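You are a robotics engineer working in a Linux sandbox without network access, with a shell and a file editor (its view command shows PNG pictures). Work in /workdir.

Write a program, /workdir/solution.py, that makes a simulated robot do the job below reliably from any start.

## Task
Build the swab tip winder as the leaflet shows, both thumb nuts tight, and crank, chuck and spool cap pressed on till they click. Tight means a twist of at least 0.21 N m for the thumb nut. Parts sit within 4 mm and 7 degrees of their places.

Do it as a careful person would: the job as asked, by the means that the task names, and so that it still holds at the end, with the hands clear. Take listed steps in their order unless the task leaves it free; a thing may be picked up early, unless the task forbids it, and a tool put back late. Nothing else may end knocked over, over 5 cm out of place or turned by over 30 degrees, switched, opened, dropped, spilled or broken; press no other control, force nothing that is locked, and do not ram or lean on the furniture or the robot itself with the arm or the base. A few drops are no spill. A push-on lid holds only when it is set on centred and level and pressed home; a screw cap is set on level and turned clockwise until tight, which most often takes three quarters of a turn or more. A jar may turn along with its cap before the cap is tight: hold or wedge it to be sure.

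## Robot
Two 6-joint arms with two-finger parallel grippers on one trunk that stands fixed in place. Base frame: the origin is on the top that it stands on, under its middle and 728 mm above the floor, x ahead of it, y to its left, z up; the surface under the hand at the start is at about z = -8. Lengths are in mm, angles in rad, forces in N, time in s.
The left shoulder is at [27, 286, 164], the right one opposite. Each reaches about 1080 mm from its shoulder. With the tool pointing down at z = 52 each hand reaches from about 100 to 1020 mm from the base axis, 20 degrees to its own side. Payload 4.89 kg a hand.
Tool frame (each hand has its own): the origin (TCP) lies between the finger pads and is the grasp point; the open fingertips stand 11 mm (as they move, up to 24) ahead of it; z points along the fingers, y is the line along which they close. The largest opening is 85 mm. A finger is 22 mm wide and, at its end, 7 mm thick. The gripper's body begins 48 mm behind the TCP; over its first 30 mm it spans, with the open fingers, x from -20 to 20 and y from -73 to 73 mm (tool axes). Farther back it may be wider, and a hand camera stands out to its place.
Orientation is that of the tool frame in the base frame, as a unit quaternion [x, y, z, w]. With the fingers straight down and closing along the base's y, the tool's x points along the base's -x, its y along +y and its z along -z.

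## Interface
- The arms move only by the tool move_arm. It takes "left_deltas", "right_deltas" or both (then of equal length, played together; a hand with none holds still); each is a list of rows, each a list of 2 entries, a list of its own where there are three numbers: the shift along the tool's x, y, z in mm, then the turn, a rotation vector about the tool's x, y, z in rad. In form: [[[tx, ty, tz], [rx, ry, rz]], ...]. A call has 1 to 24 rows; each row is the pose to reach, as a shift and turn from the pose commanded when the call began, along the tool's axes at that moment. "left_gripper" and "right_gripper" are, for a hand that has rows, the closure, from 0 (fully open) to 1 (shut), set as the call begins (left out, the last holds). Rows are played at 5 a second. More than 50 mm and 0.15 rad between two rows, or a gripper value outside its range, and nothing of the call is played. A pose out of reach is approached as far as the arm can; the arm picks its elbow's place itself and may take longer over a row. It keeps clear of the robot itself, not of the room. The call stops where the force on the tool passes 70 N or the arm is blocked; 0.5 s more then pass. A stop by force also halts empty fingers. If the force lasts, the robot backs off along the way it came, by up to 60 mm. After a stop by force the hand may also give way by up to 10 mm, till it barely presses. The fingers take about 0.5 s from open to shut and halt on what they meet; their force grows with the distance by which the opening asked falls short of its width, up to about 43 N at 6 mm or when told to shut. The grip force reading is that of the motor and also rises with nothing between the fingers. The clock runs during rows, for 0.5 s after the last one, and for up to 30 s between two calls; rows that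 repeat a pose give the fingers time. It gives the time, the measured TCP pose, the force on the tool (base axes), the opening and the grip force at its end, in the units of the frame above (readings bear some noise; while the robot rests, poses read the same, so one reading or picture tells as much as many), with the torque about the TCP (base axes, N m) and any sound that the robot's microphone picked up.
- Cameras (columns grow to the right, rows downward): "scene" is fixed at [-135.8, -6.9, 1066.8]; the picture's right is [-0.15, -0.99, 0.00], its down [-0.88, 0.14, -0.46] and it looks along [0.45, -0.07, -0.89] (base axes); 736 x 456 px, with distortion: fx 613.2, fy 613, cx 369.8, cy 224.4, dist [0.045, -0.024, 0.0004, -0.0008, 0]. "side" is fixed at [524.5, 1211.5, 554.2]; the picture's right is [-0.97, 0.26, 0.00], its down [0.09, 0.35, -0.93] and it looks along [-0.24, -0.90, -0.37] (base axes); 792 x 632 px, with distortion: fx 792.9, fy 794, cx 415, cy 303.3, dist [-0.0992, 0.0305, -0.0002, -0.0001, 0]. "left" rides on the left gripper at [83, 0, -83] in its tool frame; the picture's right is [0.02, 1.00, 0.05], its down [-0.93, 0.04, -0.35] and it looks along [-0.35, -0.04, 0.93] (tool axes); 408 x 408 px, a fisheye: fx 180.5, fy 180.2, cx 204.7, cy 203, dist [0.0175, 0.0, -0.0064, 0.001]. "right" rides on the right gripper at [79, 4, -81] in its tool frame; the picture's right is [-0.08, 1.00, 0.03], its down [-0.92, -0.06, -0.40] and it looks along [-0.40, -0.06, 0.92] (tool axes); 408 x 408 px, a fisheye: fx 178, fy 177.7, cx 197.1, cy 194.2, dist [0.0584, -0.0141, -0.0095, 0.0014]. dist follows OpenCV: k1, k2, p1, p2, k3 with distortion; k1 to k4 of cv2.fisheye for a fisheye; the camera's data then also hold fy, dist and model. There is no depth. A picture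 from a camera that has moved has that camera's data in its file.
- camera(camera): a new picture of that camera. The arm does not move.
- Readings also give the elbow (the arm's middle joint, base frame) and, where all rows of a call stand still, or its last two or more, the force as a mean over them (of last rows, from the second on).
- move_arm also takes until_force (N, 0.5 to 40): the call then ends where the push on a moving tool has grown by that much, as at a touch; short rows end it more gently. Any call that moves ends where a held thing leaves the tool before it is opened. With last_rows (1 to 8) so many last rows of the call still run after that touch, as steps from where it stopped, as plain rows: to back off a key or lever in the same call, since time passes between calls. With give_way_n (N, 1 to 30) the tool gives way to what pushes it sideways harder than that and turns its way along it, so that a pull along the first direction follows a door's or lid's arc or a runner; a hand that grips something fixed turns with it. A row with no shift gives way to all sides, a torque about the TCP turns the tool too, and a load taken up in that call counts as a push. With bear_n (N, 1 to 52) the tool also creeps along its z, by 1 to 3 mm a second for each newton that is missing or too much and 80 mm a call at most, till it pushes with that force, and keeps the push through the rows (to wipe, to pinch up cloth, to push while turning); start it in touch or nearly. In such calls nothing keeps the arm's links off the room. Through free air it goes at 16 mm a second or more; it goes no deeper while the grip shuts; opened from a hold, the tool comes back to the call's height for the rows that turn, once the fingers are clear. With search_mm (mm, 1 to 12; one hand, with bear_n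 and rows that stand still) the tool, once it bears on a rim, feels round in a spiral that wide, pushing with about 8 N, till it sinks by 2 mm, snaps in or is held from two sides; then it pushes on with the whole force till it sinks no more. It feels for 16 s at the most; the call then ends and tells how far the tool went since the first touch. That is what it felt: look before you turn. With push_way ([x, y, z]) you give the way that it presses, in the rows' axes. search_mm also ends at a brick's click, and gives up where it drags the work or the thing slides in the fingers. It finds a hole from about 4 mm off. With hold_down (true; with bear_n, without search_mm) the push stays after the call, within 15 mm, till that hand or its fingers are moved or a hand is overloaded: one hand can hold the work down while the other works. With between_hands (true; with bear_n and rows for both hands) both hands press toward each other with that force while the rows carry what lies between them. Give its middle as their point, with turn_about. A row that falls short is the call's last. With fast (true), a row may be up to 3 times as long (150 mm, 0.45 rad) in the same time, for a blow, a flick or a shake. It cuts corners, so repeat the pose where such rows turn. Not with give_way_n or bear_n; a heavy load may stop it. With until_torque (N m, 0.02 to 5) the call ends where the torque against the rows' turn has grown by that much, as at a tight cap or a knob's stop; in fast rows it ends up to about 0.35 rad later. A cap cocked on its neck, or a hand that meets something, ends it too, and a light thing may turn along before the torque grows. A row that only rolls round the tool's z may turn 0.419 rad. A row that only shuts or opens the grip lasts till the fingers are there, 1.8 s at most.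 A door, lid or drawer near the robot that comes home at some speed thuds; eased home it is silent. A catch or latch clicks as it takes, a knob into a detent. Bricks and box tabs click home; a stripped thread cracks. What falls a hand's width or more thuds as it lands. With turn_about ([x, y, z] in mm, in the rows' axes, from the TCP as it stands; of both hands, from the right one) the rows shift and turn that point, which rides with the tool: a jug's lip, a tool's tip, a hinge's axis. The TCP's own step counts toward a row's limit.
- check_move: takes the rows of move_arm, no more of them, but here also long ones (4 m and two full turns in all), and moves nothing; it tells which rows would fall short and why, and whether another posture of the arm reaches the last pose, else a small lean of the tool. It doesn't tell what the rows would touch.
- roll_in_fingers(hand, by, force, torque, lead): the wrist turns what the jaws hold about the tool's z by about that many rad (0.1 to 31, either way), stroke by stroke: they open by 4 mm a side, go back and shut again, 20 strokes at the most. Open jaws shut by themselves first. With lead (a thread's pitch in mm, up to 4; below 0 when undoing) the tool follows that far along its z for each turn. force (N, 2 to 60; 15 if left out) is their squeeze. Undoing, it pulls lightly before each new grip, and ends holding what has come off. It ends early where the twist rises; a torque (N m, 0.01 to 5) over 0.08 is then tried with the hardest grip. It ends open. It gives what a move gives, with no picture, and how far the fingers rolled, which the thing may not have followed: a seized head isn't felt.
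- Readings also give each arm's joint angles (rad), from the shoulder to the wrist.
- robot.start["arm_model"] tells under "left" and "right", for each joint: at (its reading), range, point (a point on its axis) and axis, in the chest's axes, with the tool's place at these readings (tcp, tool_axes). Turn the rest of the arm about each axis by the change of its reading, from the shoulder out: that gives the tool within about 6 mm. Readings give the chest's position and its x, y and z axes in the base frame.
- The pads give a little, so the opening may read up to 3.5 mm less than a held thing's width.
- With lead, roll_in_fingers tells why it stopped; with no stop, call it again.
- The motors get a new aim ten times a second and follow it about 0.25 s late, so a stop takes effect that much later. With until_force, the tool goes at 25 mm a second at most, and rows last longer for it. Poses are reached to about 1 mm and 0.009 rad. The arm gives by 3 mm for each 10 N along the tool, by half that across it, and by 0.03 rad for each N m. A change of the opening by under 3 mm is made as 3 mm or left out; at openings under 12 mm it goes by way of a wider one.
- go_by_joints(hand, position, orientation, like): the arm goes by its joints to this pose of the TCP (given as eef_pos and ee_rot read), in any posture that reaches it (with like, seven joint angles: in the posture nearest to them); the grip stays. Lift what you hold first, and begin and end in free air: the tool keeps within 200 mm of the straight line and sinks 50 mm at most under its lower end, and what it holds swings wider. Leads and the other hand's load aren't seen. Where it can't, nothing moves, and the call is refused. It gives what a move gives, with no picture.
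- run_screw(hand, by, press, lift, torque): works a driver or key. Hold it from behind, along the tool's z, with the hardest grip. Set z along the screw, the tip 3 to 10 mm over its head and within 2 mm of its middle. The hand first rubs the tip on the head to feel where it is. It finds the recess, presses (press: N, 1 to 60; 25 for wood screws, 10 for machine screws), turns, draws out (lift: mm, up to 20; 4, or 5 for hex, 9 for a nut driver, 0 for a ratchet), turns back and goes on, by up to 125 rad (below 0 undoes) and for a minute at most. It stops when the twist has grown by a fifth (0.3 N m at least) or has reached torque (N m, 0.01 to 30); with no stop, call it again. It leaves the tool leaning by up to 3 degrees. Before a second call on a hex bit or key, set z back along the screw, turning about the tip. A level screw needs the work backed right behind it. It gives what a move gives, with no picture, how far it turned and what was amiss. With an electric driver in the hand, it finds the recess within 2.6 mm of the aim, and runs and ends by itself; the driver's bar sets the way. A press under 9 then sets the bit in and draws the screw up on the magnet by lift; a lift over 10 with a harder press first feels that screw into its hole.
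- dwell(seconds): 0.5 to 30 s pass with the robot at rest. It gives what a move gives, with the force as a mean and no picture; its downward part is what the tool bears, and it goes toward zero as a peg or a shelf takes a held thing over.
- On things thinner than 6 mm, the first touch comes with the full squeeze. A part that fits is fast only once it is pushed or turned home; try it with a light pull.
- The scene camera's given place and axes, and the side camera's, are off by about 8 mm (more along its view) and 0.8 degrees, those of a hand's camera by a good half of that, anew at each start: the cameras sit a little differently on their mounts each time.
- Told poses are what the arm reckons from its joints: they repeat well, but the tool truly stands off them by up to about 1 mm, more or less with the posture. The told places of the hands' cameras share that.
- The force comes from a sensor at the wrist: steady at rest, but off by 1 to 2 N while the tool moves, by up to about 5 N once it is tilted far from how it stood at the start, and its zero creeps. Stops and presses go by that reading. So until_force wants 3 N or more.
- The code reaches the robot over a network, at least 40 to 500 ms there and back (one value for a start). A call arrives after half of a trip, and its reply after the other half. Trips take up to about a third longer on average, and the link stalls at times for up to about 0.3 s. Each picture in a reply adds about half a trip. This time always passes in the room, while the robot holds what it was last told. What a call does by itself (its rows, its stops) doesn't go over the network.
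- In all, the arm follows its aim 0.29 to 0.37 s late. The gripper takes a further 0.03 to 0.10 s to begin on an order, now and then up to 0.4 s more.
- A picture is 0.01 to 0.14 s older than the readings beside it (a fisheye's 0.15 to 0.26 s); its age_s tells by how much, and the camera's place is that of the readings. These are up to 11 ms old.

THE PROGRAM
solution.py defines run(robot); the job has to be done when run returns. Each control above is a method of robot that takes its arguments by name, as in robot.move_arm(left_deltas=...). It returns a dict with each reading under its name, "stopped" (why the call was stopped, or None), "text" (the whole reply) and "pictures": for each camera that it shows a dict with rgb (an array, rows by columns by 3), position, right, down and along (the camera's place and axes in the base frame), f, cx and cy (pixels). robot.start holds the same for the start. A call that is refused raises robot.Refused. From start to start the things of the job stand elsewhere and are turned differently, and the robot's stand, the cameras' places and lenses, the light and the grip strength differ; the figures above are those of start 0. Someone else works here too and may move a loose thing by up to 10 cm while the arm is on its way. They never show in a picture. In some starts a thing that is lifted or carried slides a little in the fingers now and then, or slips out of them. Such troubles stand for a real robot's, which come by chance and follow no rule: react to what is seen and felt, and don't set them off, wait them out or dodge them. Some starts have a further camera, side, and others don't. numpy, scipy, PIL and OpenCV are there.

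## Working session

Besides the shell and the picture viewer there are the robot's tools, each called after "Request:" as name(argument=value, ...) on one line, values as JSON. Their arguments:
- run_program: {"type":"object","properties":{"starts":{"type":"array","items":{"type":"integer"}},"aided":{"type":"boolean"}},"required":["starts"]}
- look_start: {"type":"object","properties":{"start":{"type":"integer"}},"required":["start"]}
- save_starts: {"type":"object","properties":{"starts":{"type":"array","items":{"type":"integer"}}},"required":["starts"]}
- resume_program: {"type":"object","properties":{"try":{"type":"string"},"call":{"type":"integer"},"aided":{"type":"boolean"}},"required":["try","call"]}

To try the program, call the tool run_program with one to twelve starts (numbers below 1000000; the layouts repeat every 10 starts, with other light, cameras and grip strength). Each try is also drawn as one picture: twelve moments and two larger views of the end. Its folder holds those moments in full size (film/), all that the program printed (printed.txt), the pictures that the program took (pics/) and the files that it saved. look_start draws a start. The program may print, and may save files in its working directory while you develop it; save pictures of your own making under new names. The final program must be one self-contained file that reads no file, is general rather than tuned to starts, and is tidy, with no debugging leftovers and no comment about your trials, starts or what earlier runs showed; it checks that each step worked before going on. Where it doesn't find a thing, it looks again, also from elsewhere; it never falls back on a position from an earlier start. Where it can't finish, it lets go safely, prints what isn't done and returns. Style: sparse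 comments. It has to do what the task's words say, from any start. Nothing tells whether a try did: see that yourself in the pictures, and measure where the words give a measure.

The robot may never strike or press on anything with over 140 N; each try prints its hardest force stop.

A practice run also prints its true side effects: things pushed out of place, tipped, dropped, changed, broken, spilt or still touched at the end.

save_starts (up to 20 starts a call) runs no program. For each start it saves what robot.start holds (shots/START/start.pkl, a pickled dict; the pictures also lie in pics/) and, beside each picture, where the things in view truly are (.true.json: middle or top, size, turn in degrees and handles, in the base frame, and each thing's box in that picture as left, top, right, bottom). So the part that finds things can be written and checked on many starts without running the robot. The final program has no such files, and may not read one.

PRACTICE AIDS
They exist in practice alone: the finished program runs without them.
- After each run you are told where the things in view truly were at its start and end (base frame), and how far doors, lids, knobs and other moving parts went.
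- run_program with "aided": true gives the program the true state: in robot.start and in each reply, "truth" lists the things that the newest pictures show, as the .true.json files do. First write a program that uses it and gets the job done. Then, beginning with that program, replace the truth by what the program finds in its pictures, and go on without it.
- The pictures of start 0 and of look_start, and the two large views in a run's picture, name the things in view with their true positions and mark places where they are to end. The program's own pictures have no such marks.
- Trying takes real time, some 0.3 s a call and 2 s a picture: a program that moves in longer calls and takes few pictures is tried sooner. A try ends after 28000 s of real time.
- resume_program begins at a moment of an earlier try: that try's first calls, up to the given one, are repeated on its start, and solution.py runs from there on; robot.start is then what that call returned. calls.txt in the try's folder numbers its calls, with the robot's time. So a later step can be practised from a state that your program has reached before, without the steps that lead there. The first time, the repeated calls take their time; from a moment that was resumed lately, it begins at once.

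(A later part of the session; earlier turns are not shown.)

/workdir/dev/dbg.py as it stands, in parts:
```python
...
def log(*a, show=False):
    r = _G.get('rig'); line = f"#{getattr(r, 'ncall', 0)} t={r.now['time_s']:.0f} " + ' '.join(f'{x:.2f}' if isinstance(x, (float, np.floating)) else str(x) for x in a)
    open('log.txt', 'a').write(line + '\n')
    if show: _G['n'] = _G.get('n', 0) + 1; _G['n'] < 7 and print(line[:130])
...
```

```bash
cd /workdir/runs; w(){ awk -v a=$2 -v b=$3 '{n=substr($1,2)+0} n>=a&&n<=b' 015_start$1/log.txt | uniq | cut -c1-${4:-190}; echo; }; w 0 405 420; w 0 462 490; w 2 527 546; w 1 262 275; w 3 228 240
```

```text
#405 t=1146   inspect 4 0.71 crank at [ 318.4 -333.7    8.2] tilt 67 TRUE d=[ 0.6 -0.3  0.8] tilt 68 [shot 123]
#405 t=1146   plan left slant 62 w 12 stage room [54.2 25.6]
#410 t=1170   pick [73] held [0.5 0.4 0. ] [ 0.   0.  -0.1] w 0.4 crank at [ 318.3 -333.9    9. ] tilt 67 TRUE d=[ 0.7 -0.1  0. ] tilt 68 [shot 125]
#412 t=1174     move_arm | heard: thud | stopped in row 8 (left hand): the held thing left the tool
#412 t=1174   FAILED in travel : the left hand was stopped on its way
#412 t=1174   LOSE crank [ 374.6 -234.    12.4] 

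#462 t=1287   press 20 [ 1.9  4.8 -4.5] F [-1.1  7.4 18.3]
#462 t=1287   let_go [ 1.9  4.8 -4.5] F [-1.1  7.4 18.3]
#468 t=1297     move_arm until_force=5 | stopped in row 10 (left hand): touch
#469 t=1300     move_arm bear_n=32 | heard: snap
#469 t=1300   press 32 [ -3.  -35.4   2. ] F [-4.1  5.8 33.6]
#474 t=1307   plate True [-0.4 -2.7] 0.12 0.67
#474 t=1307   confirm False 0.72 [ 3.3 -0.1  0. ] crank at [229.  108.9  80.1] tilt 0 TRUE d=[-0.   0.1  0.9] tilt 0 [shot 142]
#478 t=1313   inspect 2 0.73 crank at [229.  108.9  80.2] tilt 0 TRUE d=[0.  0.1 0.8] tilt 0 [shot 144]
#478 t=1313   plan left slant 0 w 12 final room [47.7 47.7]
#484 t=1326   pick [37] held [-0.3 -0.7  0. ] [ 0.  -0.  -0.1] w 0.4 crank at [229.4 109.3  80.7] tilt 0 TRUE d=[-0.4 -0.3  0.3] tilt 0 [shot 146]
#487 t=1328   plate False [0. 0.] 0.00 0.39
#487 t=1328   watch False [26, 36, 23, 35, 23, 14, 19] held [-0.4  0.2  1. ] [ 0.  -9.  -0.2] w 0.4 crank at [227.7 108.5 105.4] tilt 9 TRUE d=[ 0.3 -0.5  0.6] tilt 9 [shot 147]
#487 t=1328   set_aside
#488 t=1332     move_arm | stops so far: 1, the hardest at 84 N | stopped in row 11 (left hand): the force on the tool passed its limit at 84 N (the readings are from after the stop)
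#488 t=1332   FAILED in travel : the left hand was stopped on its way
#489 t=1333     move_arm until_force=4 | stops so far: 1, the hardest at 84 N | stopped in row 2 (left hand): touch
#489 t=1333   let_go [147.4 -45.8   4.6] F [-2.   0.7 -3.8]
#490 t=1335     move_arm left_gripper=0.671 | stops so far: 1, the hardest at 84 N

#527 t=1489     move_arm until_force=5 | stopped in row 10 (right hand): touch
#528 t=1491   press 32 [-0.4  0.1 27. ] F [-3.4 -3.3 30.7]
#529 t=1494   press 42 [ 0.1  0.5 27. ] F [-4.4 -4.2 41.5]
#530 t=1496   press 52 [ 0.5  0.7 26.9] F [-5.2 -4.9 52.2]
#535 t=1504   inspect 2 0.76 chuck at [247.3 -90.3  68.8] tilt 0 TRUE d=[-2.3 -0.7  3.2] tilt 0 [shot 152]
#535 t=1504   plan right slant 0 w 17 final room [47. 47.]
#540 t=1513   pick [74] held [-0.5  0.1 -0. ] [-0.  0. -0.] w -0.3 chuck at [247.2 -89.   68.7] tilt 0 TRUE d=[-2.2 -2.   3.3] tilt 0 [shot 154]
#543 t=1517   plate False [0. 0.] 0.00 0.36
#543 t=1517   watch False [45, 48, 63, 32, 49, 52, 49] held [-0.5  0.1  0.2] [-0.  10.5  0. ] w -0.3 chuck at [244.9 -91.2  95. ] tilt 10 TRUE d=[-1.9 -2.8  4. ] tilt 6 [shot 155]
#543 t=1517   set_aside
#544 t=1520     move_arm | stops so far: 1, the hardest at 104 N | stopped in row 11 (right hand): the force on the tool passed its limit at 104 N (the readings are from after the stop)
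#544 t=1520   FAILED in travel : the right hand was stopped on its way
#545 t=1522     move_arm until_force=4 | stops so far: 1, the hardest at 104 N | stopped in row 2 (right hand): touch
#545 t=1522   let_go [158.7 -27.   -6.8] F [-1.2 -1.7 -8.1]
#546 t=1523     move_arm right_gripper=0.612 | stops so far: 1, the hardest at 104 N

#263 t=637   pick [88] held [-0.1  0.2  0. ] [ 0. -0.  0.] w 0.6 nut at [ 102.8 -277.9   -0.4] tilt 0 TRUE d=[1.2 0.9 0.4] tilt 0 [shot 83]
#267 t=647   plate True [ 0.2 -0.5] -0.03 0.90
#267 t=647   watch True [91, 89, 91, 55, 74, 53, 65] held [-0.1  0.2  0. ] [-0.   0.1 -0. ] w 0.2 nut at [177.7  55.3  88.2] tilt 0 TRUE d=[ 0.3 -1.3 -0.2] tilt 0 [shot 84]
#269 t=651     move_arm until_force=5 | stopped in row 4 (left hand): touch
#270 t=655     move_arm bear_n=10 search_mm=3 | the left tool went since the first touch: [-0.2, 0.5, -10.2] | stopped in row 3 (left hand): it sank and bears again, or is held from two side
#270 t=655   press 10 3 [-0.4  0.7  6.1] F [ 0.3 -0.6  1.1]
#270 t=655   sink [-0.4  0.7  6.1] F [ 0.3 -0.6  1.1]
#271 t=721     roll_in_fingers by=25 force=20 torque=0.3 lead=1.17 | fingers rolled: 20.769 | strokes: 7
#272 t=779     roll_in_fingers by=25 force=20 torque=0.3 lead=1.17 | fingers rolled: 11.606 | strokes: 6 | stopped: the twist at the wrist rose to the torque asked for
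#274 t=782     move_arm | left hand OOR: row 7 (row 7: joint 6 at its end (1 is at the shoulder); short by 1.0 mm and 0.105 rad)
#274 t=782   tighten [-0.6 -0.6 25.7] F [0.6 0.1 0. ]
#274 t=782   FAILED in travel : no clear way for the left hand
#275 t=784   FAILED in travel : no clear way for the left hand

#228 t=476   pick [80] held [0.3 0.1 0. ] [0. 0. 0.] w -0.7 nut at [ 197.1 -278.2   10.5] tilt 0 TRUE d=[-1.1  1.2  0.5] tilt 0 [shot 76]
#232 t=484   plate True [-0.1 -1.5] -0.04 0.75
#232 t=484   watch True [43, 46, 33, 37, 33, 24, 42] held [ 0.2  0.2 -0.1] [ 0. -0.  0.] w -0.7 nut at [140.1   0.3  89.8] tilt 0 TRUE d=[0.9 0.7 0.2] tilt 0 [shot 77]
#234 t=487     move_arm until_force=5 | stopped in row 4 (left hand): touch
#235 t=491     move_arm bear_n=10 search_mm=3 | the left tool went since the first touch: [-1.8, 0.7, -10.5] | stopped in row 3 (left hand): it sank and bears again, or is held from two side
#235 t=491   press 10 3 [-1.6 -0.2  7.4] F [-0.9 -1.6  0.2]
#235 t=491   sink [-1.6 -0.2  7.4] F [-0.9 -1.6  0.2]
#236 t=552     roll_in_fingers by=25 force=20 torque=0.3 lead=1.2 | fingers rolled: 16.232 | strokes: 6
#237 t=611     roll_in_fingers by=25 force=20 torque=0.3 lead=1.2 | fingers rolled: 15.708 | strokes: 6
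#238 t=646     roll_in_fingers by=25 force=20 torque=0.3 lead=1.2 | fingers rolled: 3.997 | strokes: 4 | stopped: the twist at the wrist rose to the torque asked for
#240 t=651     move_arm | left hand OOR: row 15 (row 15: joint 6 at its end (1 is at the shoulder); short by 1.0 mm and 0.157 rad)
#240 t=651   tighten [-0.3  0.7 26. ] F [-0.6 -0.3 -0.4]
#240 t=651   FAILED in travel : no clear way for the left hand
```

```bash
cd /workdir/runs; cat > /workdir/dev/w.sh <<'E'
#!/bin/bash
awk -v a=$2 -v b=$3 '{n=substr($1,2)+0} n>=a&&n<=b' /workdir/runs/$(printf %03d ${1%_*})_start${1#*_}/log.txt | uniq | sed 's/the \(left\|right\) tool went since the first touch/went/; s/stopped in row/row/; s/ hand)/)/; s/  */ /g; s/it sank and bears again, or is held from two sides/sank/; s/move_arm //; s/the arm would meet/meet/' | cut -c1-${4:-170}; echo
E
chmod +x /workdir/dev/w.sh; w=/workdir/dev/w.sh; $w 15_0 452 462; $w 15_2 505 527; grep -m2 -h "passed its limit" 015_start1/log.txt 015_start3/log.txt | cut -c1-150; grep -h -A1 "sink" 015_start*/log.txt | grep -B1 -h "press 20\|bear_n=20" | grep sink| cut -c1-100; grep -h "press [2-5]\|heard: snap" 015_start*/log.txt | sed 's/  */ /g' | cut -d' ' -f3- | cut -c1-70 | paste - - - 
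```

```text
#455 t=1272 pick [71] held [-0.1 0. 0. ] [ 0. -0. -0.] w 0.4 crank at [368.6 63.1 20.9] tilt 0 TRUE d=[-0.6 0.9 1.1] tilt 0 [shot 139]
#458 t=1277 plate True [ 0.6 -1.1] -0.07 0.69
#458 t=1277 watch True [30, 12, 28, 10, 26, 11, 18] held [-0.2 0. -0.1] [ 0. -0. -0.] w 0.4 crank at [228.2 109.5 102.9] tilt 0 TRUE d=[0.8 0.5 0.1] tilt 1 [shot 140]
#460 t=1280 until_force=5 | row 5 (left): touch
#461 t=1285 bear_n=10 search_mm=3 | went: [0.6, 4.3, -10.9] | row 3 (left): sank
#461 t=1285 press 10 3 [ 0.6 4.3 -3.4] F [0. 1.4 1.5]
#461 t=1285 sink [ 0.6 4.3 -3.4] F [0. 1.4 1.5]
#462 t=1287 press 20 [ 1.9 4.8 -4.5] F [-1.1 7.4 18.3]
#462 t=1287 let_go [ 1.9 4.8 -4.5] F [-1.1 7.4 18.3]

#506 t=1452 until_force=5 | row 10 (right): touch
#507 t=1454 press 32 [ 2.4 0.8 16. ] F [-2.8 -2.6 30.7]
#508 t=1456 press 42 [ 2.7 1.1 15.9] F [-4.3 -3.9 41.2]
#509 t=1459 press 52 [ 2.9 1.5 15.8] F [-5.3 -5. 51.9]
#514 t=1468 inspect 2 0.77 chuck at [247.1 -90.7 69.2] tilt 0 TRUE d=[-3.1 -0.3 2.8] tilt 0 [shot 148]
#514 t=1468 plan right slant 0 w 17 final room [47. 47.]
#519 t=1475 pick [74] held [-0.6 -0.3 0. ] [ 0. 0. -0.] w -0.0 chuck at [246.7 -88.8 69.5] tilt 0 TRUE d=[-1.7 -2.2 2.5] tilt 0 [shot 150]
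#520 t=1477 until_force=5 | row 3 (right): touch
#520 t=1477 sink [-0.4 1.8 -2.3] F [-0.5 -0.1 1.7]
#521 t=1479 press 20 [ 0.1 2.2 -2.4] F [-3.8 -3.3 18.4]
#521 t=1479 let_go [ 0.1 2.2 -2.4] F [-3.8 -3.3 18.4]
#527 t=1489 until_force=5 | row 10 (right): touch

#405 t=1043     move_arm right_gripper=0 | right hand OOR: row 7 (row 7: the arm would meet the other arm; short by 10.0 mm and 0.087 rad) | hardest p
#255 t=670     move_arm right_gripper=0 | right hand OOR: row 8 (row 8: the arm would meet the other arm; short by 13.0 mm and 0.035 rad) | stops so f
#262 t=678     move_arm right_gripper=0 | stops so far: 2, the hardest at 88 N | stopped in row 4 (right hand): the force on the tool passed its limit
#386 t=1102   sink [ 0.3 -0.2  1.6] F [-0.9 -0.3  1.5]
#461 t=1285   sink [ 0.6  4.3 -3.4] F [0.  1.4 1.5]
#472 t=1381   sink [-1.1 -1.3 -0.7] F [-0.1  0.2  1.8]
#499 t=1440   sink [0.8 0.  1.1] F [-0.7 -0.1  1.5]
#520 t=1477   sink [-0.4  1.8 -2.3] F [-0.5 -0.1  1.7]
#476 t=1365   sink [ 0.2 -0.1  1.8] F [-0.1  0.5  0.5]
#550 t=1554   sink [  1.2   4.6 -11.2] F [-0.1  0.7  0.2]
#579 t=1612   sink [-0.4  1.4  0.4] F [0.9 0.  1.3]
#468 t=1262   sink [-0.1 -0.5  1.7] F [0.8 0.9 2.2]
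#582 t=1550   sink [ 0.3  1.9 -2.2] F [-0.7  0.4  2.4]
#611 t=1608   sink [0.5 0.3 0.7] F [0.  0.7 1.9]
#642 t=1854   sink [ 0.2 -0.4  1.1] F [-0.2 -0.4  2.9]
#714 t=2035   sink [-0.1  0.4  1.3] F [-0.3  1.1  0.7]
#748 t=2116   sink [0.6 1.  0.4] F [-0.2  0.3  1. ]
#492 t=1600   sink [ 0.4 -0.7  1.8] F [ 0.6 -0.5  0.6]
#577 t=1836   sink [0.3 0.9 0.2] F [-0.1 -0.6  1.2]
#612 t=1932   sink [0.8 0.1 0.6] F [-0.4 -0.2 -0.2]
move_arm bear_n=20 | heard: snap	press 20 [ 0.5 -0.7 0.1] F [-1.6 1. 18.2]	press 20 [ 1.9 4.8 -4.5] F [-1.1 7.4 18.3]
move_arm bear_n=32 | heard: snap	press 32 [ -3. -35.4 2. ] F [-4.1 5.8 33.6]	move_arm bear_n=10 search_mm=3 | the right tool went since the first t
press 20 [-0.7 -0.9 -0.8] F [-3.6 -3.1 18.4]	press 32 [ 0.7 -0.2 23.7] F [-3.4 -2.9 30.6]	press 42 [ 1.6 0.6 23.7] F [-4.1 -3.8 41.5]
press 52 [ 1.9 0.6 23.6] F [-5.3 -4.5 52.1]	press 20 [1.2 0.5 0.9] F [-2.4 -1.7 17.3]	press 32 [ 2.4 0.8 16. ] F [-2.8 -2.6 30.7]
press 42 [ 2.7 1.1 15.9] F [-4.3 -3.9 41.2]	press 52 [ 2.9 1.5 15.8] F [-5.3 -5. 51.9]	press 20 [ 0.1 2.2 -2.4] F [-3.8 -3.3 18.4]
press 32 [-0.4 0.1 27. ] F [-3.4 -3.3 30.7]	press 42 [ 0.1 0.5 27. ] F [-4.4 -4.2 41.5]	press 52 [ 0.5 0.7 26.9] F [-5.2 -4.9 52.2]
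move_arm bear_n=20 | heard: snap	press 20 [ 0.4 -0.4 0.8] F [-3.6 4.4 21.6]	press 20 [ 2.1 4. -11.3] F [-3.2 2.1 19.4]
move_arm bear_n=32 | heard: snap	press 32 [ -4.6 -38.9 2.1] F [-4.2 -9.1 32.4]	move_arm bear_n=20 | heard: snap
press 20 [-0.1 1.2 -1.3] F [-2.3 -4.3 17.4]	move_arm bear_n=20 | heard: snap	press 20 [ 0.2 -0.4 0.6] F [-2.7 -2.4 18.4]
press 20 [ 0.7 2.3 -3.8] F [-4.2 7.4 19.3]	move_arm bear_n=32 | heard: snap	press 32 [ 7.1 -34. 1.7] F [-4.3 6.1 31.9]
press 20 [0.6 0.3 0.3] F [-2.8 -3.8 19.9]	move_arm bear_n=32 | heard: snap	press 32 [-0.5 1.1 10.3] F [-5.5 -5.7 30.8]
press 20 [0.2 0.2 0.2] F [-1.3 -4.3 20.6]	move_arm bear_n=32 | heard: snap	press 32 [ 1.5 2.4 23.9] F [-3.5 -3.1 30.9]
press 20 [ 0.1 1.8 -3.3] F [-3.4 12.2 19.3]	move_arm bear_n=32 | heard: snap	press 32 [ 5.4 -36.1 1.8] F [-3.7 6.4 32. ]
move_arm bear_n=20 | heard: snap	press 20 [ 0.6 1.3 -1.1] F [-3.3 5. 19.2]	move_arm bear_n=20 | heard: snap
press 20 [ 0.7 -0.3 0.4] F [-0.8 -4.4 19.4]	press 20 [ 1. 2.7 -3.1] F [-1.8 4. 18.6]	press 32 [ 9.6 -33.8 -0.1] F [-3.2 -3.4 31.5]
move_arm bear_n=42 | heard: snap	press 42 [ 9.3 -33.4 -1.1] F [-2.9 -5.7 39.6]	move_arm bear_n=20 | heard: snap
press 20 [ 1. -0.2 -0.9] F [-4.2 4.6 18.1]		
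```

```bash
cd /workdir/runs; w=/workdir/dev/w.sh; $w 15_2 468 473 260; grep -h -A12 "== hand crank" 015_start*/log.txt | grep plan | cut -c1-90;  grep -h "plan.*slant 0 w 1[12] final" 015_start*/log.txt | cut -c1-90; $w 15_5 484 505; $w 15_9 450 482; $w 15_8 578 588; grep -h "roll_in" 015_start[0489]/log.txt | sed 's/.*t=//; s/ *roll.*lead=//; s/fingers rolled//; s/stopped: the twist.*/TIGHT/' | paste - - - -
```

```text
#469 t=1372 plate True [ 0. -0.] 0.03 0.97
#469 t=1372 watch True [59, 58, 51, 44, 36, 45, 42] held [-1.5 -0.1 -0.7] [-0. -0. 0.] w -0.3 chuck at [244.6 -93.6 96.5] tilt 0 TRUE d=[0.4 1.6 0.5] tilt 0 [shot 140]
#471 t=1376 until_force=5 | row 4 (right): touch
#472 t=1381 bear_n=10 search_mm=3 | went: [-1.1, -1.7, -9.4] | heard: snap | row 3 (right): sank
#472 t=1381 press 10 3 [-1.1 -1.3 -0.7] F [-0.1 0.2 1.8]
#472 t=1381 sink [-1.1 -1.3 -0.7] F [-0.1 0.2 1.8]
#473 t=1384 press 20 [-0.7 -0.9 -0.8] F [-3.6 -3.1 18.4]
#473 t=1384 let_go [-0.7 -0.9 -0.8] F [-3.6 -3.1 18.4]

#405 t=1146   plan left slant 62 w 12 stage room [54.2 25.6]
#432 t=1217   plan left slant 48 w 12 stage room [20.6 43.5]
#496 t=1411   plan left slant 90 w 21 stage room [51.9 46. ]
#517 t=1473   plan right slant 41 w 12 stage room [52.3 53.5]
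#538 t=1528   plan left slant 0 w 12 final room [47.2 47.5]
#486 t=1300   plan left slant 90 w 20 stage room [11.4 47.2]
#507 t=1359   plan left slant 90 w 20 stage room [ 8.4 47.2]
#665 t=1906   plan right slant 75 w 23 stage room [46.9 13.7]
#686 t=1966   plan right slant 48 w 13 stage room [48.3 41.4]
#702 t=2007   plan left slant 0 w 13 final room [47.8 46.9]
#509 t=1642   plan left slant 48 w 12 stage room [23. 51.]
#532 t=1724   plan right slant 48 w 12 stage room [10.2 40.5]
#549 t=1776   plan right slant 0 w 12 final room [47. 47.]
#450 t=1264   plan left slant 0 w 12 final room [47.3 47.7]
#478 t=1313   plan left slant 0 w 12 final room [47.7 47.7]
#538 t=1528   plan left slant 0 w 12 final room [47.2 47.5]
#571 t=1531   plan left slant 0 w 12 final room [46.9 46.9]
#549 t=1776   plan right slant 0 w 12 final room [47. 47.]
#566 t=1812   plan right slant 0 w 12 final room [47.2 47. ]
#486 t=1300 inspect 4 0.67 crank at [ 197. -433.8 -0.5] tilt 90 TRUE d=[-0. -0.2 -0.5] tilt 91 [shot 144]
#486 t=1300 plan left slant 90 w 20 stage room [11.4 47.2]
#489 t=1326 left_gripper=0.576 | left hand OOR: row 17 (row 17: meet the robot's body; short by 8.0 mm and 0.017 rad)
#490 t=1327 | left hand OOR: row 1 (row 1: meet the robot's body; short by 5.0 mm and 0.017 rad)
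#491 t=1328 left_gripper=0.576 | left hand OOR: row 1 (row 1: meet the robot's body; short by 22.0 mm and 0.017 rad)
#493 t=1330 left_gripper=0.576 | left hand OOR: row 1 (row 1: meet the robot's body; short by 9.0 mm and 0.0 rad)
#494 t=1330 | left hand OOR: row 1 (row 1: meet the robot's body; short by 9.0 mm and 0.0 rad)
#494 t=1330 FAILED in travel : no clear way for the left hand
#495 t=1332 | left hand OOR: row 1 (row 1: meet the robot's body; short by 29.0 mm and 0.0 rad)
#496 t=1333 | left hand OOR: row 1 (row 1: meet the robot's body; short by 29.0 mm and 0.0 rad)

#453 t=1521 pick [28] held [ 1.9 -0. -0. ] [ 0. 0. -0.] w -0.2 chuck at [ 386.6 -122.4 12. ] tilt 90 TRUE d=[1.4 1.4 1. ] tilt 90 [shot 139]
#458 t=1536 until_force=3 | row 9 (left): touch
#458 t=1536 let_go [0.1 0.7 2.3] F [-0.6 1.5 1.7]
#462 t=1543 | left hand OOR: row 7 (row 7: meet the other arm; short by 34.0 mm and 0.035 rad)
#464 t=1547 | left hand OOR: row 4 (row 4: meet the other arm; short by 38.0 mm and 0.017 rad)
#466 t=1551 | left hand OOR: row 3 (row 3: meet the other arm; short by 16.0 mm and 0.017 rad)
#467 t=1552 | left hand OOR: row 1 (row 1: meet the other arm; short by 15.0 mm and 0.017 rad)
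#467 t=1552 FAILED in travel : no clear way for the left hand
#468 t=1554 | left hand OOR: row 1 (row 1: meet the other arm; short by 40.0 mm and 0.052 rad)
#469 t=1555 | left hand OOR: row 1 (row 1: meet the other arm; short by 40.0 mm and 0.052 rad)
#470 t=1556 | left hand OOR: row 1 (row 1: meet the other arm; short by 40.0 mm and 0.035 rad)
#471 t=1558 | left hand OOR: row 1 (row 1: meet the other arm; short by 40.0 mm and 0.035 rad)
#472 t=1559 | left hand OOR: row 1 (row 1: meet the other arm; short by 44.0 mm and 0.052 rad)
#473 t=1561 | left hand OOR: row 1 (row 1: meet the other arm; short by 44.0 mm and 0.052 rad)
#473 t=1561 FAILED in travel : no clear way for the left hand
#474 t=1562 | left hand OOR: row 1 (row 1: meet the other arm; short by 46.0 mm and 0.07 rad)
#475 t=1563 | left hand OOR: row 1 (row 1: meet the other arm; short by 23.0 mm and 0.035 rad)
#476 t=1564 | left hand OOR: row 1 (row 1: meet the other arm; short by 42.0 mm and 0.017 rad)
#477 t=1566 | left hand OOR: row 1 (row 1: meet the other arm; short by 42.0 mm and 0.017 rad)
#482 t=1579 inspect 2 0.73 chuck at [ 388.3 -123.5 17.9] tilt 0 TRUE d=[-0.3 -0.5 0.1] tilt 0 [shot 141]
#482 t=1579 plan right slant 0 w 18 final room [47.3 47.1]

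#583 t=1713 pick [43] held [-1.6 -0. 0. ] [-0. 0. 0.] w 0.1 chuck at [ 261.5 -375.4 18.7] tilt 90 TRUE d=[ 0.5 1.4 -1.7] tilt 90 [shot 182]
#585 t=1716 | right hand OOR: row 2 (row 2: meet the robot's body; short by 15.0 mm and 0.0 rad)
#586 t=1717 | right hand OOR: row 1 (row 1: meet the robot's body; short by 15.0 mm and 0.0 rad)

5871.19 | : 18.5 | strokes: 7	6551.19 | : 12.584 | strokes: 7 | TIGHT	7701.19 | : 17.802 | strokes: 7	8401.19 | : 13.352 | strokes: 7 | TIGHT
7071.2 | : 18.5 | strokes: 7	7681.2 | : 15.708 | strokes: 6	8141.2 | : 8.5 | strokes: 5 | TIGHT	9201.2 | : 15.882 | strokes: 6
9801.2 | : 15.708 | strokes: 6	10361.2 | : 11.188 | strokes: 6 | TIGHT	8761.23 | : 16.057 | strokes: 6	9381.23 | : 15.708 | strokes: 6
9941.23 | : 11.624 | strokes: 6 | TIGHT	13611.23 | : 18.675 | strokes: 7	14231.23 | : 15.708 | strokes: 6	14691.23 | : 8.5 | strokes: 5 | TIGHT
8611.22 | : 16.406 | strokes: 6	9241.22 | : 15.708 | strokes: 6	9591.22 | : 4.869 | strokes: 4 | TIGHT	10871.22 | : 18.326 | strokes: 7
11481.22 | : 15.708 | strokes: 6	11831.22 | : 5.323 | strokes: 4 | TIGHT		
```

```bash
cd /workdir/dev; wc -l src/*; cat src/i_work.py
```

```text
  152 src/a_geom.py
  116 src/b_shape.py
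   84 src/c_kit.py
  177 src/d_view.py
  261 src/e_rig.py
  258 src/f_bench.py
  302 src/g_find.py
  144 src/h_plan.py
  276 src/i_work.py
 1770 total


# ---------------------------------------------------------------- handling a part

TWIST, THREAD_PITCH = 0.3, 1.25


class Transfer:
    """Carries out one planned move of a part."""

    def __init__(self, stock, part, move, step):
        self.stock, self.bench, self.rig = stock, stock.bench, stock.bench.rig
        self.part, self.move, self.step = part, move, step
        self.hand, self.kind, self.scale, self.width = move.hand, part.kind, stock.bench.scale, move.grip.width
        self.held = inv(move.grip.tool)
        self.stance = inv(self.bench.plate) @ move.place @ self.held

    @property
    def tool(self):
        return self.rig.tool(self.hand)

    @property
    def relief(self):
        return self.bench.relief(self.part)

    @property
    def load(self):
        return apply(self.held, self.scale * self.kind.shape.hull)

    @property
    def goal(self):
        return self.bench.plate @ self.stance @ inv(self.held)

    def height(self):
        return self.tool[2, 3] - self.goal[2, 3]

    def holding(self):
        return -4.5 < self.rig.width(self.hand) - self.width < 2.5

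    def check_hold(self):
        if not self.holding():
            raise Failed(f"the {self.kind.name} is not in the fingers")

    def opening(self, T):
        relief, widths = self.relief, [min(85, round(self.width + play)) for play in (16, 12, 9, PLAY)]
        return next((w for w in widths if relief.gap(apply(T, hand_points(w)), 6) > 1), widths[-1])

    def press(self, force, rows=8, **options):
        return self.rig.play(self.hand, [self.tool] * rows, bear_n=force, **options)

    def pick(self, views):
        rig, hand, part, shape = self.rig, self.hand, self.part, self.kind.shape
        pick, opening = self.move.pick, self.opening(self.move.pick)
        back = pick @ pose((0, 0, -28))
        back = raised(back, max(0, 3 - self.relief.gap(apply(back, hand_points(opening)), 4)))[:3, 3] - pick[:3, 3]
        self.bench.make_way(hand, [pick])
        rig.travel(hand, pose(back) @ pick, self.bench.relief(), width=opening)
        view = rig.look(hand)
        T = fit_edges([view], shape, part.pose, self.scale, (1, 1), (3, 2, 1.5))[0]
        in_sight = sample(view.free, view.project(self.bench.cloud(part))).mean() > 0.5
        if in_sight and appraise([view], self.kind, T, self.scale)[1] < 0.2:
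            raise Failed(f"the {self.kind.name} has moved")
        pick = T @ inv(part.pose) @ pick
        rig.line(hand, pick, 5, until_force=6)
        if norm((self.tool - pick)[:3, 3]) > 3:
            rig.line(hand, pose(back) @ pick)
            raise Failed(f"the fingers did not get round the {self.kind.name}")
        rig.grip(hand, 0)
        if not self.holding():
            self.let_go()
            raise Failed(f"the {self.kind.name} was missed")
        view = rig.look(hand)
        slack = (2, 0.7, 0, 0, 0, 0 if self.kind.is_round else 0.01)
        self.held = inv(view.tool) @ fit_edges([view], shape, view.tool @ self.held, self.scale, slack, (4, 2.5, 1.5), axes=view.tool[:3, :3])[0]

    def watch(self):
        """Measures how the part sits in the fingers now, and where the plate is; tells whether it has kept its seat."""
        self.check_hold()
        view, pads = self.rig.look(self.hand), (tip_reach(self.width) - 8) * EZ
        axes = frame(0 * EZ, view.tool[:3, 0], apply(view.tool, pads) - view.eye)[:3, :3]

        def fit(swing):
            T = view.tool @ turned(self.held, swing * EY, pads)
            slack = (2, 0.5, 2 * (self.kind is BRIDGE), 0, 0.1 if swing else 0.01)
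            T = fit_edges([view], self.kind.shape, T, self.scale, slack, (8, 5, 3, 2, 1.5), axes=axes)[0]
            return T, appraise([view], self.kind, T, self.scale)[1] * (0.85 if swing else 1)

        T, sure = max(map(fit, (0, -0.2, 0.2, -0.5, 0.5, -0.8, 0.8)), key=lambda found: found[1])
        self.part.pose, self.held = T, inv(view.tool) @ T
        self.bench.track_plate([view])
        change = self.held @ self.move.grip.tool
        return sure > 0.25 and norm(rotvec(change)) < 0.1 and norm(apply(change, pads) - pads) < 7

    def carry(self):
        rig, hand = self.rig, self.hand
        rig.line(hand, raised(self.tool, 16), 8, hold=0)
        self.check_hold()
        self.part.pose = self.tool @ self.held
        self.bench.make_way(hand, [self.goal])
        rig.travel(hand, raised(self.goal, 14 + self.move.final * self.scale * self.step.stroke), self.relief, self.load)

    def lower(self, T):
        self.rig.line(self.hand, raised(T, -12), 2, until_force=3)
        self.check_hold()
        self.let_go()

    def let_go(self):
        if self.holding():
            self.part.pose = self.tool @ self.held
        self.rig.grip(self.hand, max(self.opening(self.tool), self.rig.width(self.hand) + 4))
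        self.rig.line(self.hand, self.tool @ pose((0, 0, -22)), 11, hold=0)
        self.rig.rise(self.hand, self.bench.relief())

    def sink(self):
        """Lowers the part, feeling for the hole where it lands on a rim; tells whether it went on."""
        enough = 2.5 if self.step.fit == "slide" else self.scale * self.step.stroke - 4
        self.rig.line(self.hand, raised(self.tool, -self.height() - 5), 2.5, until_force=5)
        for width in (3, 5):
            self.check_hold()
            if self.height() > enough:
                self.press(10, 3, search_mm=width, push_way=(-self.tool[2, :3]).tolist())
        self.check_hold()
        return self.height() <= enough

    def insert(self):
        stroke = self.scale * self.step.stroke
        for _ in range(3):
            if not self.watch():
                raise Failed(f"the {self.kind.name} has shifted in the fingers")
            self.rig.line(self.hand, raised(self.goal, stroke + 4), 5, until_force=5)
            if self.sink():
                return
            self.rig.line(self.hand, raised(self.tool, stroke + 14 - self.height()), 8)
        self.bench.snags.append(self.move.place)
        raise Failed(f"the {self.kind.name} did not go into its place")

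    def tighten(self):
        rig, hand = self.rig, self.hand
        wrist, tight = rig.joints(hand)[5], False
        self.part.pose = self.tool @ self.held
        for _ in range(6):
            reply = rig.call("roll_in_fingers", hand=hand, by=25, force=20, torque=TWIST, lead=THREAD_PITCH * self.scale)
            tight = "torque asked" in reply["text"]
            if tight or self.height() < -2:
                break
        rig.rise(hand, self.bench.relief())
        rig.play(hand, [self.tool @ pose(turn=a * EZ) for a in np.linspace(0, wrist - rig.joints(hand)[5], 17)[1:]])
        if not tight:
            raise Failed("the thumb nut did not come tight")

    def click(self):
        rig, hand, snaps = self.rig, self.hand, self.rig.snaps
        self.press(20)
        self.let_go()
        if rig.snaps > snaps:
            return
        top = apply(self.bench.seat(self.step), self.scale * self.kind.shape.solids[0].z[-1] * EZ)
        touch = frame(top, self.tool[:3, 0], -EZ) @ pose((0, 0, -tip_reach(0)))
        rig.line(hand, raised(touch, 30))
        rig.grip(hand, 0)
        rig.line(hand, raised(touch, -4), 4, until_force=5)
        for force in (32, 42, 52):
            if rig.snaps == snaps:
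                self.press(force)
        rig.line(hand, raised(touch, 30), 15)
        if rig.snaps == snaps:
            raise Failed(f"the {self.kind.name} did not click")

    def set_aside(self):
        """Puts the held part down on a free spot of the board."""
        rig, hand, relief = self.rig, self.hand, self.relief
        rig.rise(hand, relief, self.load)
        for spot, turn in itertools.product(free_spots(self.bench, relief), (0, 0.5, -0.5, 1, -1, 1.6, -1.6)):
            T = pose(turn=turn * EZ) @ self.tool
            cloud = apply(T, np.concatenate([self.load, hand_points(round(self.width))]))
            T = pose(spot - (*cloud[:len(self.load), :2].mean(0), cloud[:, 2].min())) @ T
            clear = relief.gap(apply(T, np.concatenate([self.load, hand_points(round(self.width + PLAY))])), 4) > -1
            if clear and self.bench.elbow_room(hand, [T], 50.0)[0] > 4:
                self.bench.make_way(hand, [T])
                rig.travel(hand, raised(T, 14), relief, self.load)
                return self.lower(T)
        self.lower(raised(self.tool, -relief.gap(apply(self.tool, self.load))))

    def recover(self):
        """Leaves the hand empty and clear after a mishap with the part in it."""
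        with contextlib.suppress(Failed):
            if self.holding():
                return self.set_aside()
        if self.rig.width(self.hand) > 3:
            self.rig.line(self.hand, raised(self.tool, -self.relief.gap(apply(self.tool, self.load)) - 3), 4, until_force=4)
            return self.let_go()
        below = apply(self.tool @ self.held, self.scale * self.kind.shape.middle)
        self.part.last_seen = np.append(below[:2], self.bench.floor.at(below) + 10)
        self.stock.lose(self.part)
        self.rig.line(self.hand, raised(self.tool, 50))

    def run(self, views, in_place):
        try:
            self.pick(views)
        except Failed:
            self.bench.snags.append(self.move.pick)
            raise
        try:
            if not (in_place and self.sink()):
                self.carry()
                if not self.move.final:
                    return self.lower(self.goal)
                self.insert()
        except Failed:
            self.recover()
            raise
        {"slide": self.let_go, "screw": self.tighten, "click": self.click}[self.step.fit]()


# ---------------------------------------------------------------- the job

def misfit(bench, part, step):
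    """How far the part is off its seat: sideways, upwards and in tilt."""
    seat = bench.seat(step)
    offset = bench.middle(part) - apply(seat, bench.scale * part.kind.shape.middle)
    tilt = angle(part.pose[:3, 2], EZ)
    return norm(offset[:2]), offset[2], min(tilt, PI - tilt) if part.kind.ends_alike else tilt


def confirm(bench, part, step, hand):
    """Looks whether the part sits in its place."""
    spot = apply(bench.seat(step), bench.scale * part.kind.shape.middle)
    views = bench.close_ups(hand, spot, 2)
    if not (views and bench.track_plate(views)):
        bench.regain_plate()
    scene = Scene(bench, views, part.kind, spot, part)
    if not scene.views:
        return False
    part.pose, _, sure = scene.refit(*(raised(bench.seat(step), dz) for dz in (0, 5, 10)))
    aside, above, tilt = misfit(bench, part, step)
    return sure > 0.25 and aside < 3 and abs(above) < 3 and tilt < 0.12


def install(stock, step):
    bench, trouble = stock.bench, None
    for _ in range(16):
        part, views = stock.locate(step.kind, bench.seat(step)[:3, 3])
        if not part:
            raise Failed(f"the {step.kind.name} was not found")
        aside, above, tilt = misfit(bench, part, step)
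        in_place = aside < 3 and above < step.stroke - 2 and tilt < 0.15
        try:
            if not (in_place and step.fit == "slide" and above < 2.5):
                seat = raised(part.pose, -above) if in_place else bench.seat(step)
                move = plan(bench, part, seat, 1.0 if step.fit == "slide" else 0.0, step.fit == "slide" or tilt < 0.15)
                Transfer(stock, part, move, step).run(views, in_place and move.final)
                if not (move.final and confirm(bench, part, step, move.hand)):
                    continue
            part.pose, part.seated = bench.seat(step), True
            return
        except Failed as mishap:
            trouble = mishap
    raise Failed(f"the {step.kind.name} could not be fitted ({trouble})")


def run(robot):
    rig = Rig(robot)
    bench, done = Bench(rig), 0
    try:
        bench.find_plate()
        views = bench.calibrate()
        stock = Stock(bench)
        stock.take(views + bench.survey())
        for step in STEPS:
            install(stock, step)
            done += 1
    except Failed as trouble:
        print(f"Stopped: {trouble}. Not fitted: {', '.join(step.kind.name for step in STEPS[done:])}.")
    for hand in bench.parks:
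        with contextlib.suppress(Failed):
            rig.travel(hand, tool_pose(hand, bench.parks[hand][0]), bench.relief(), width=85)
```

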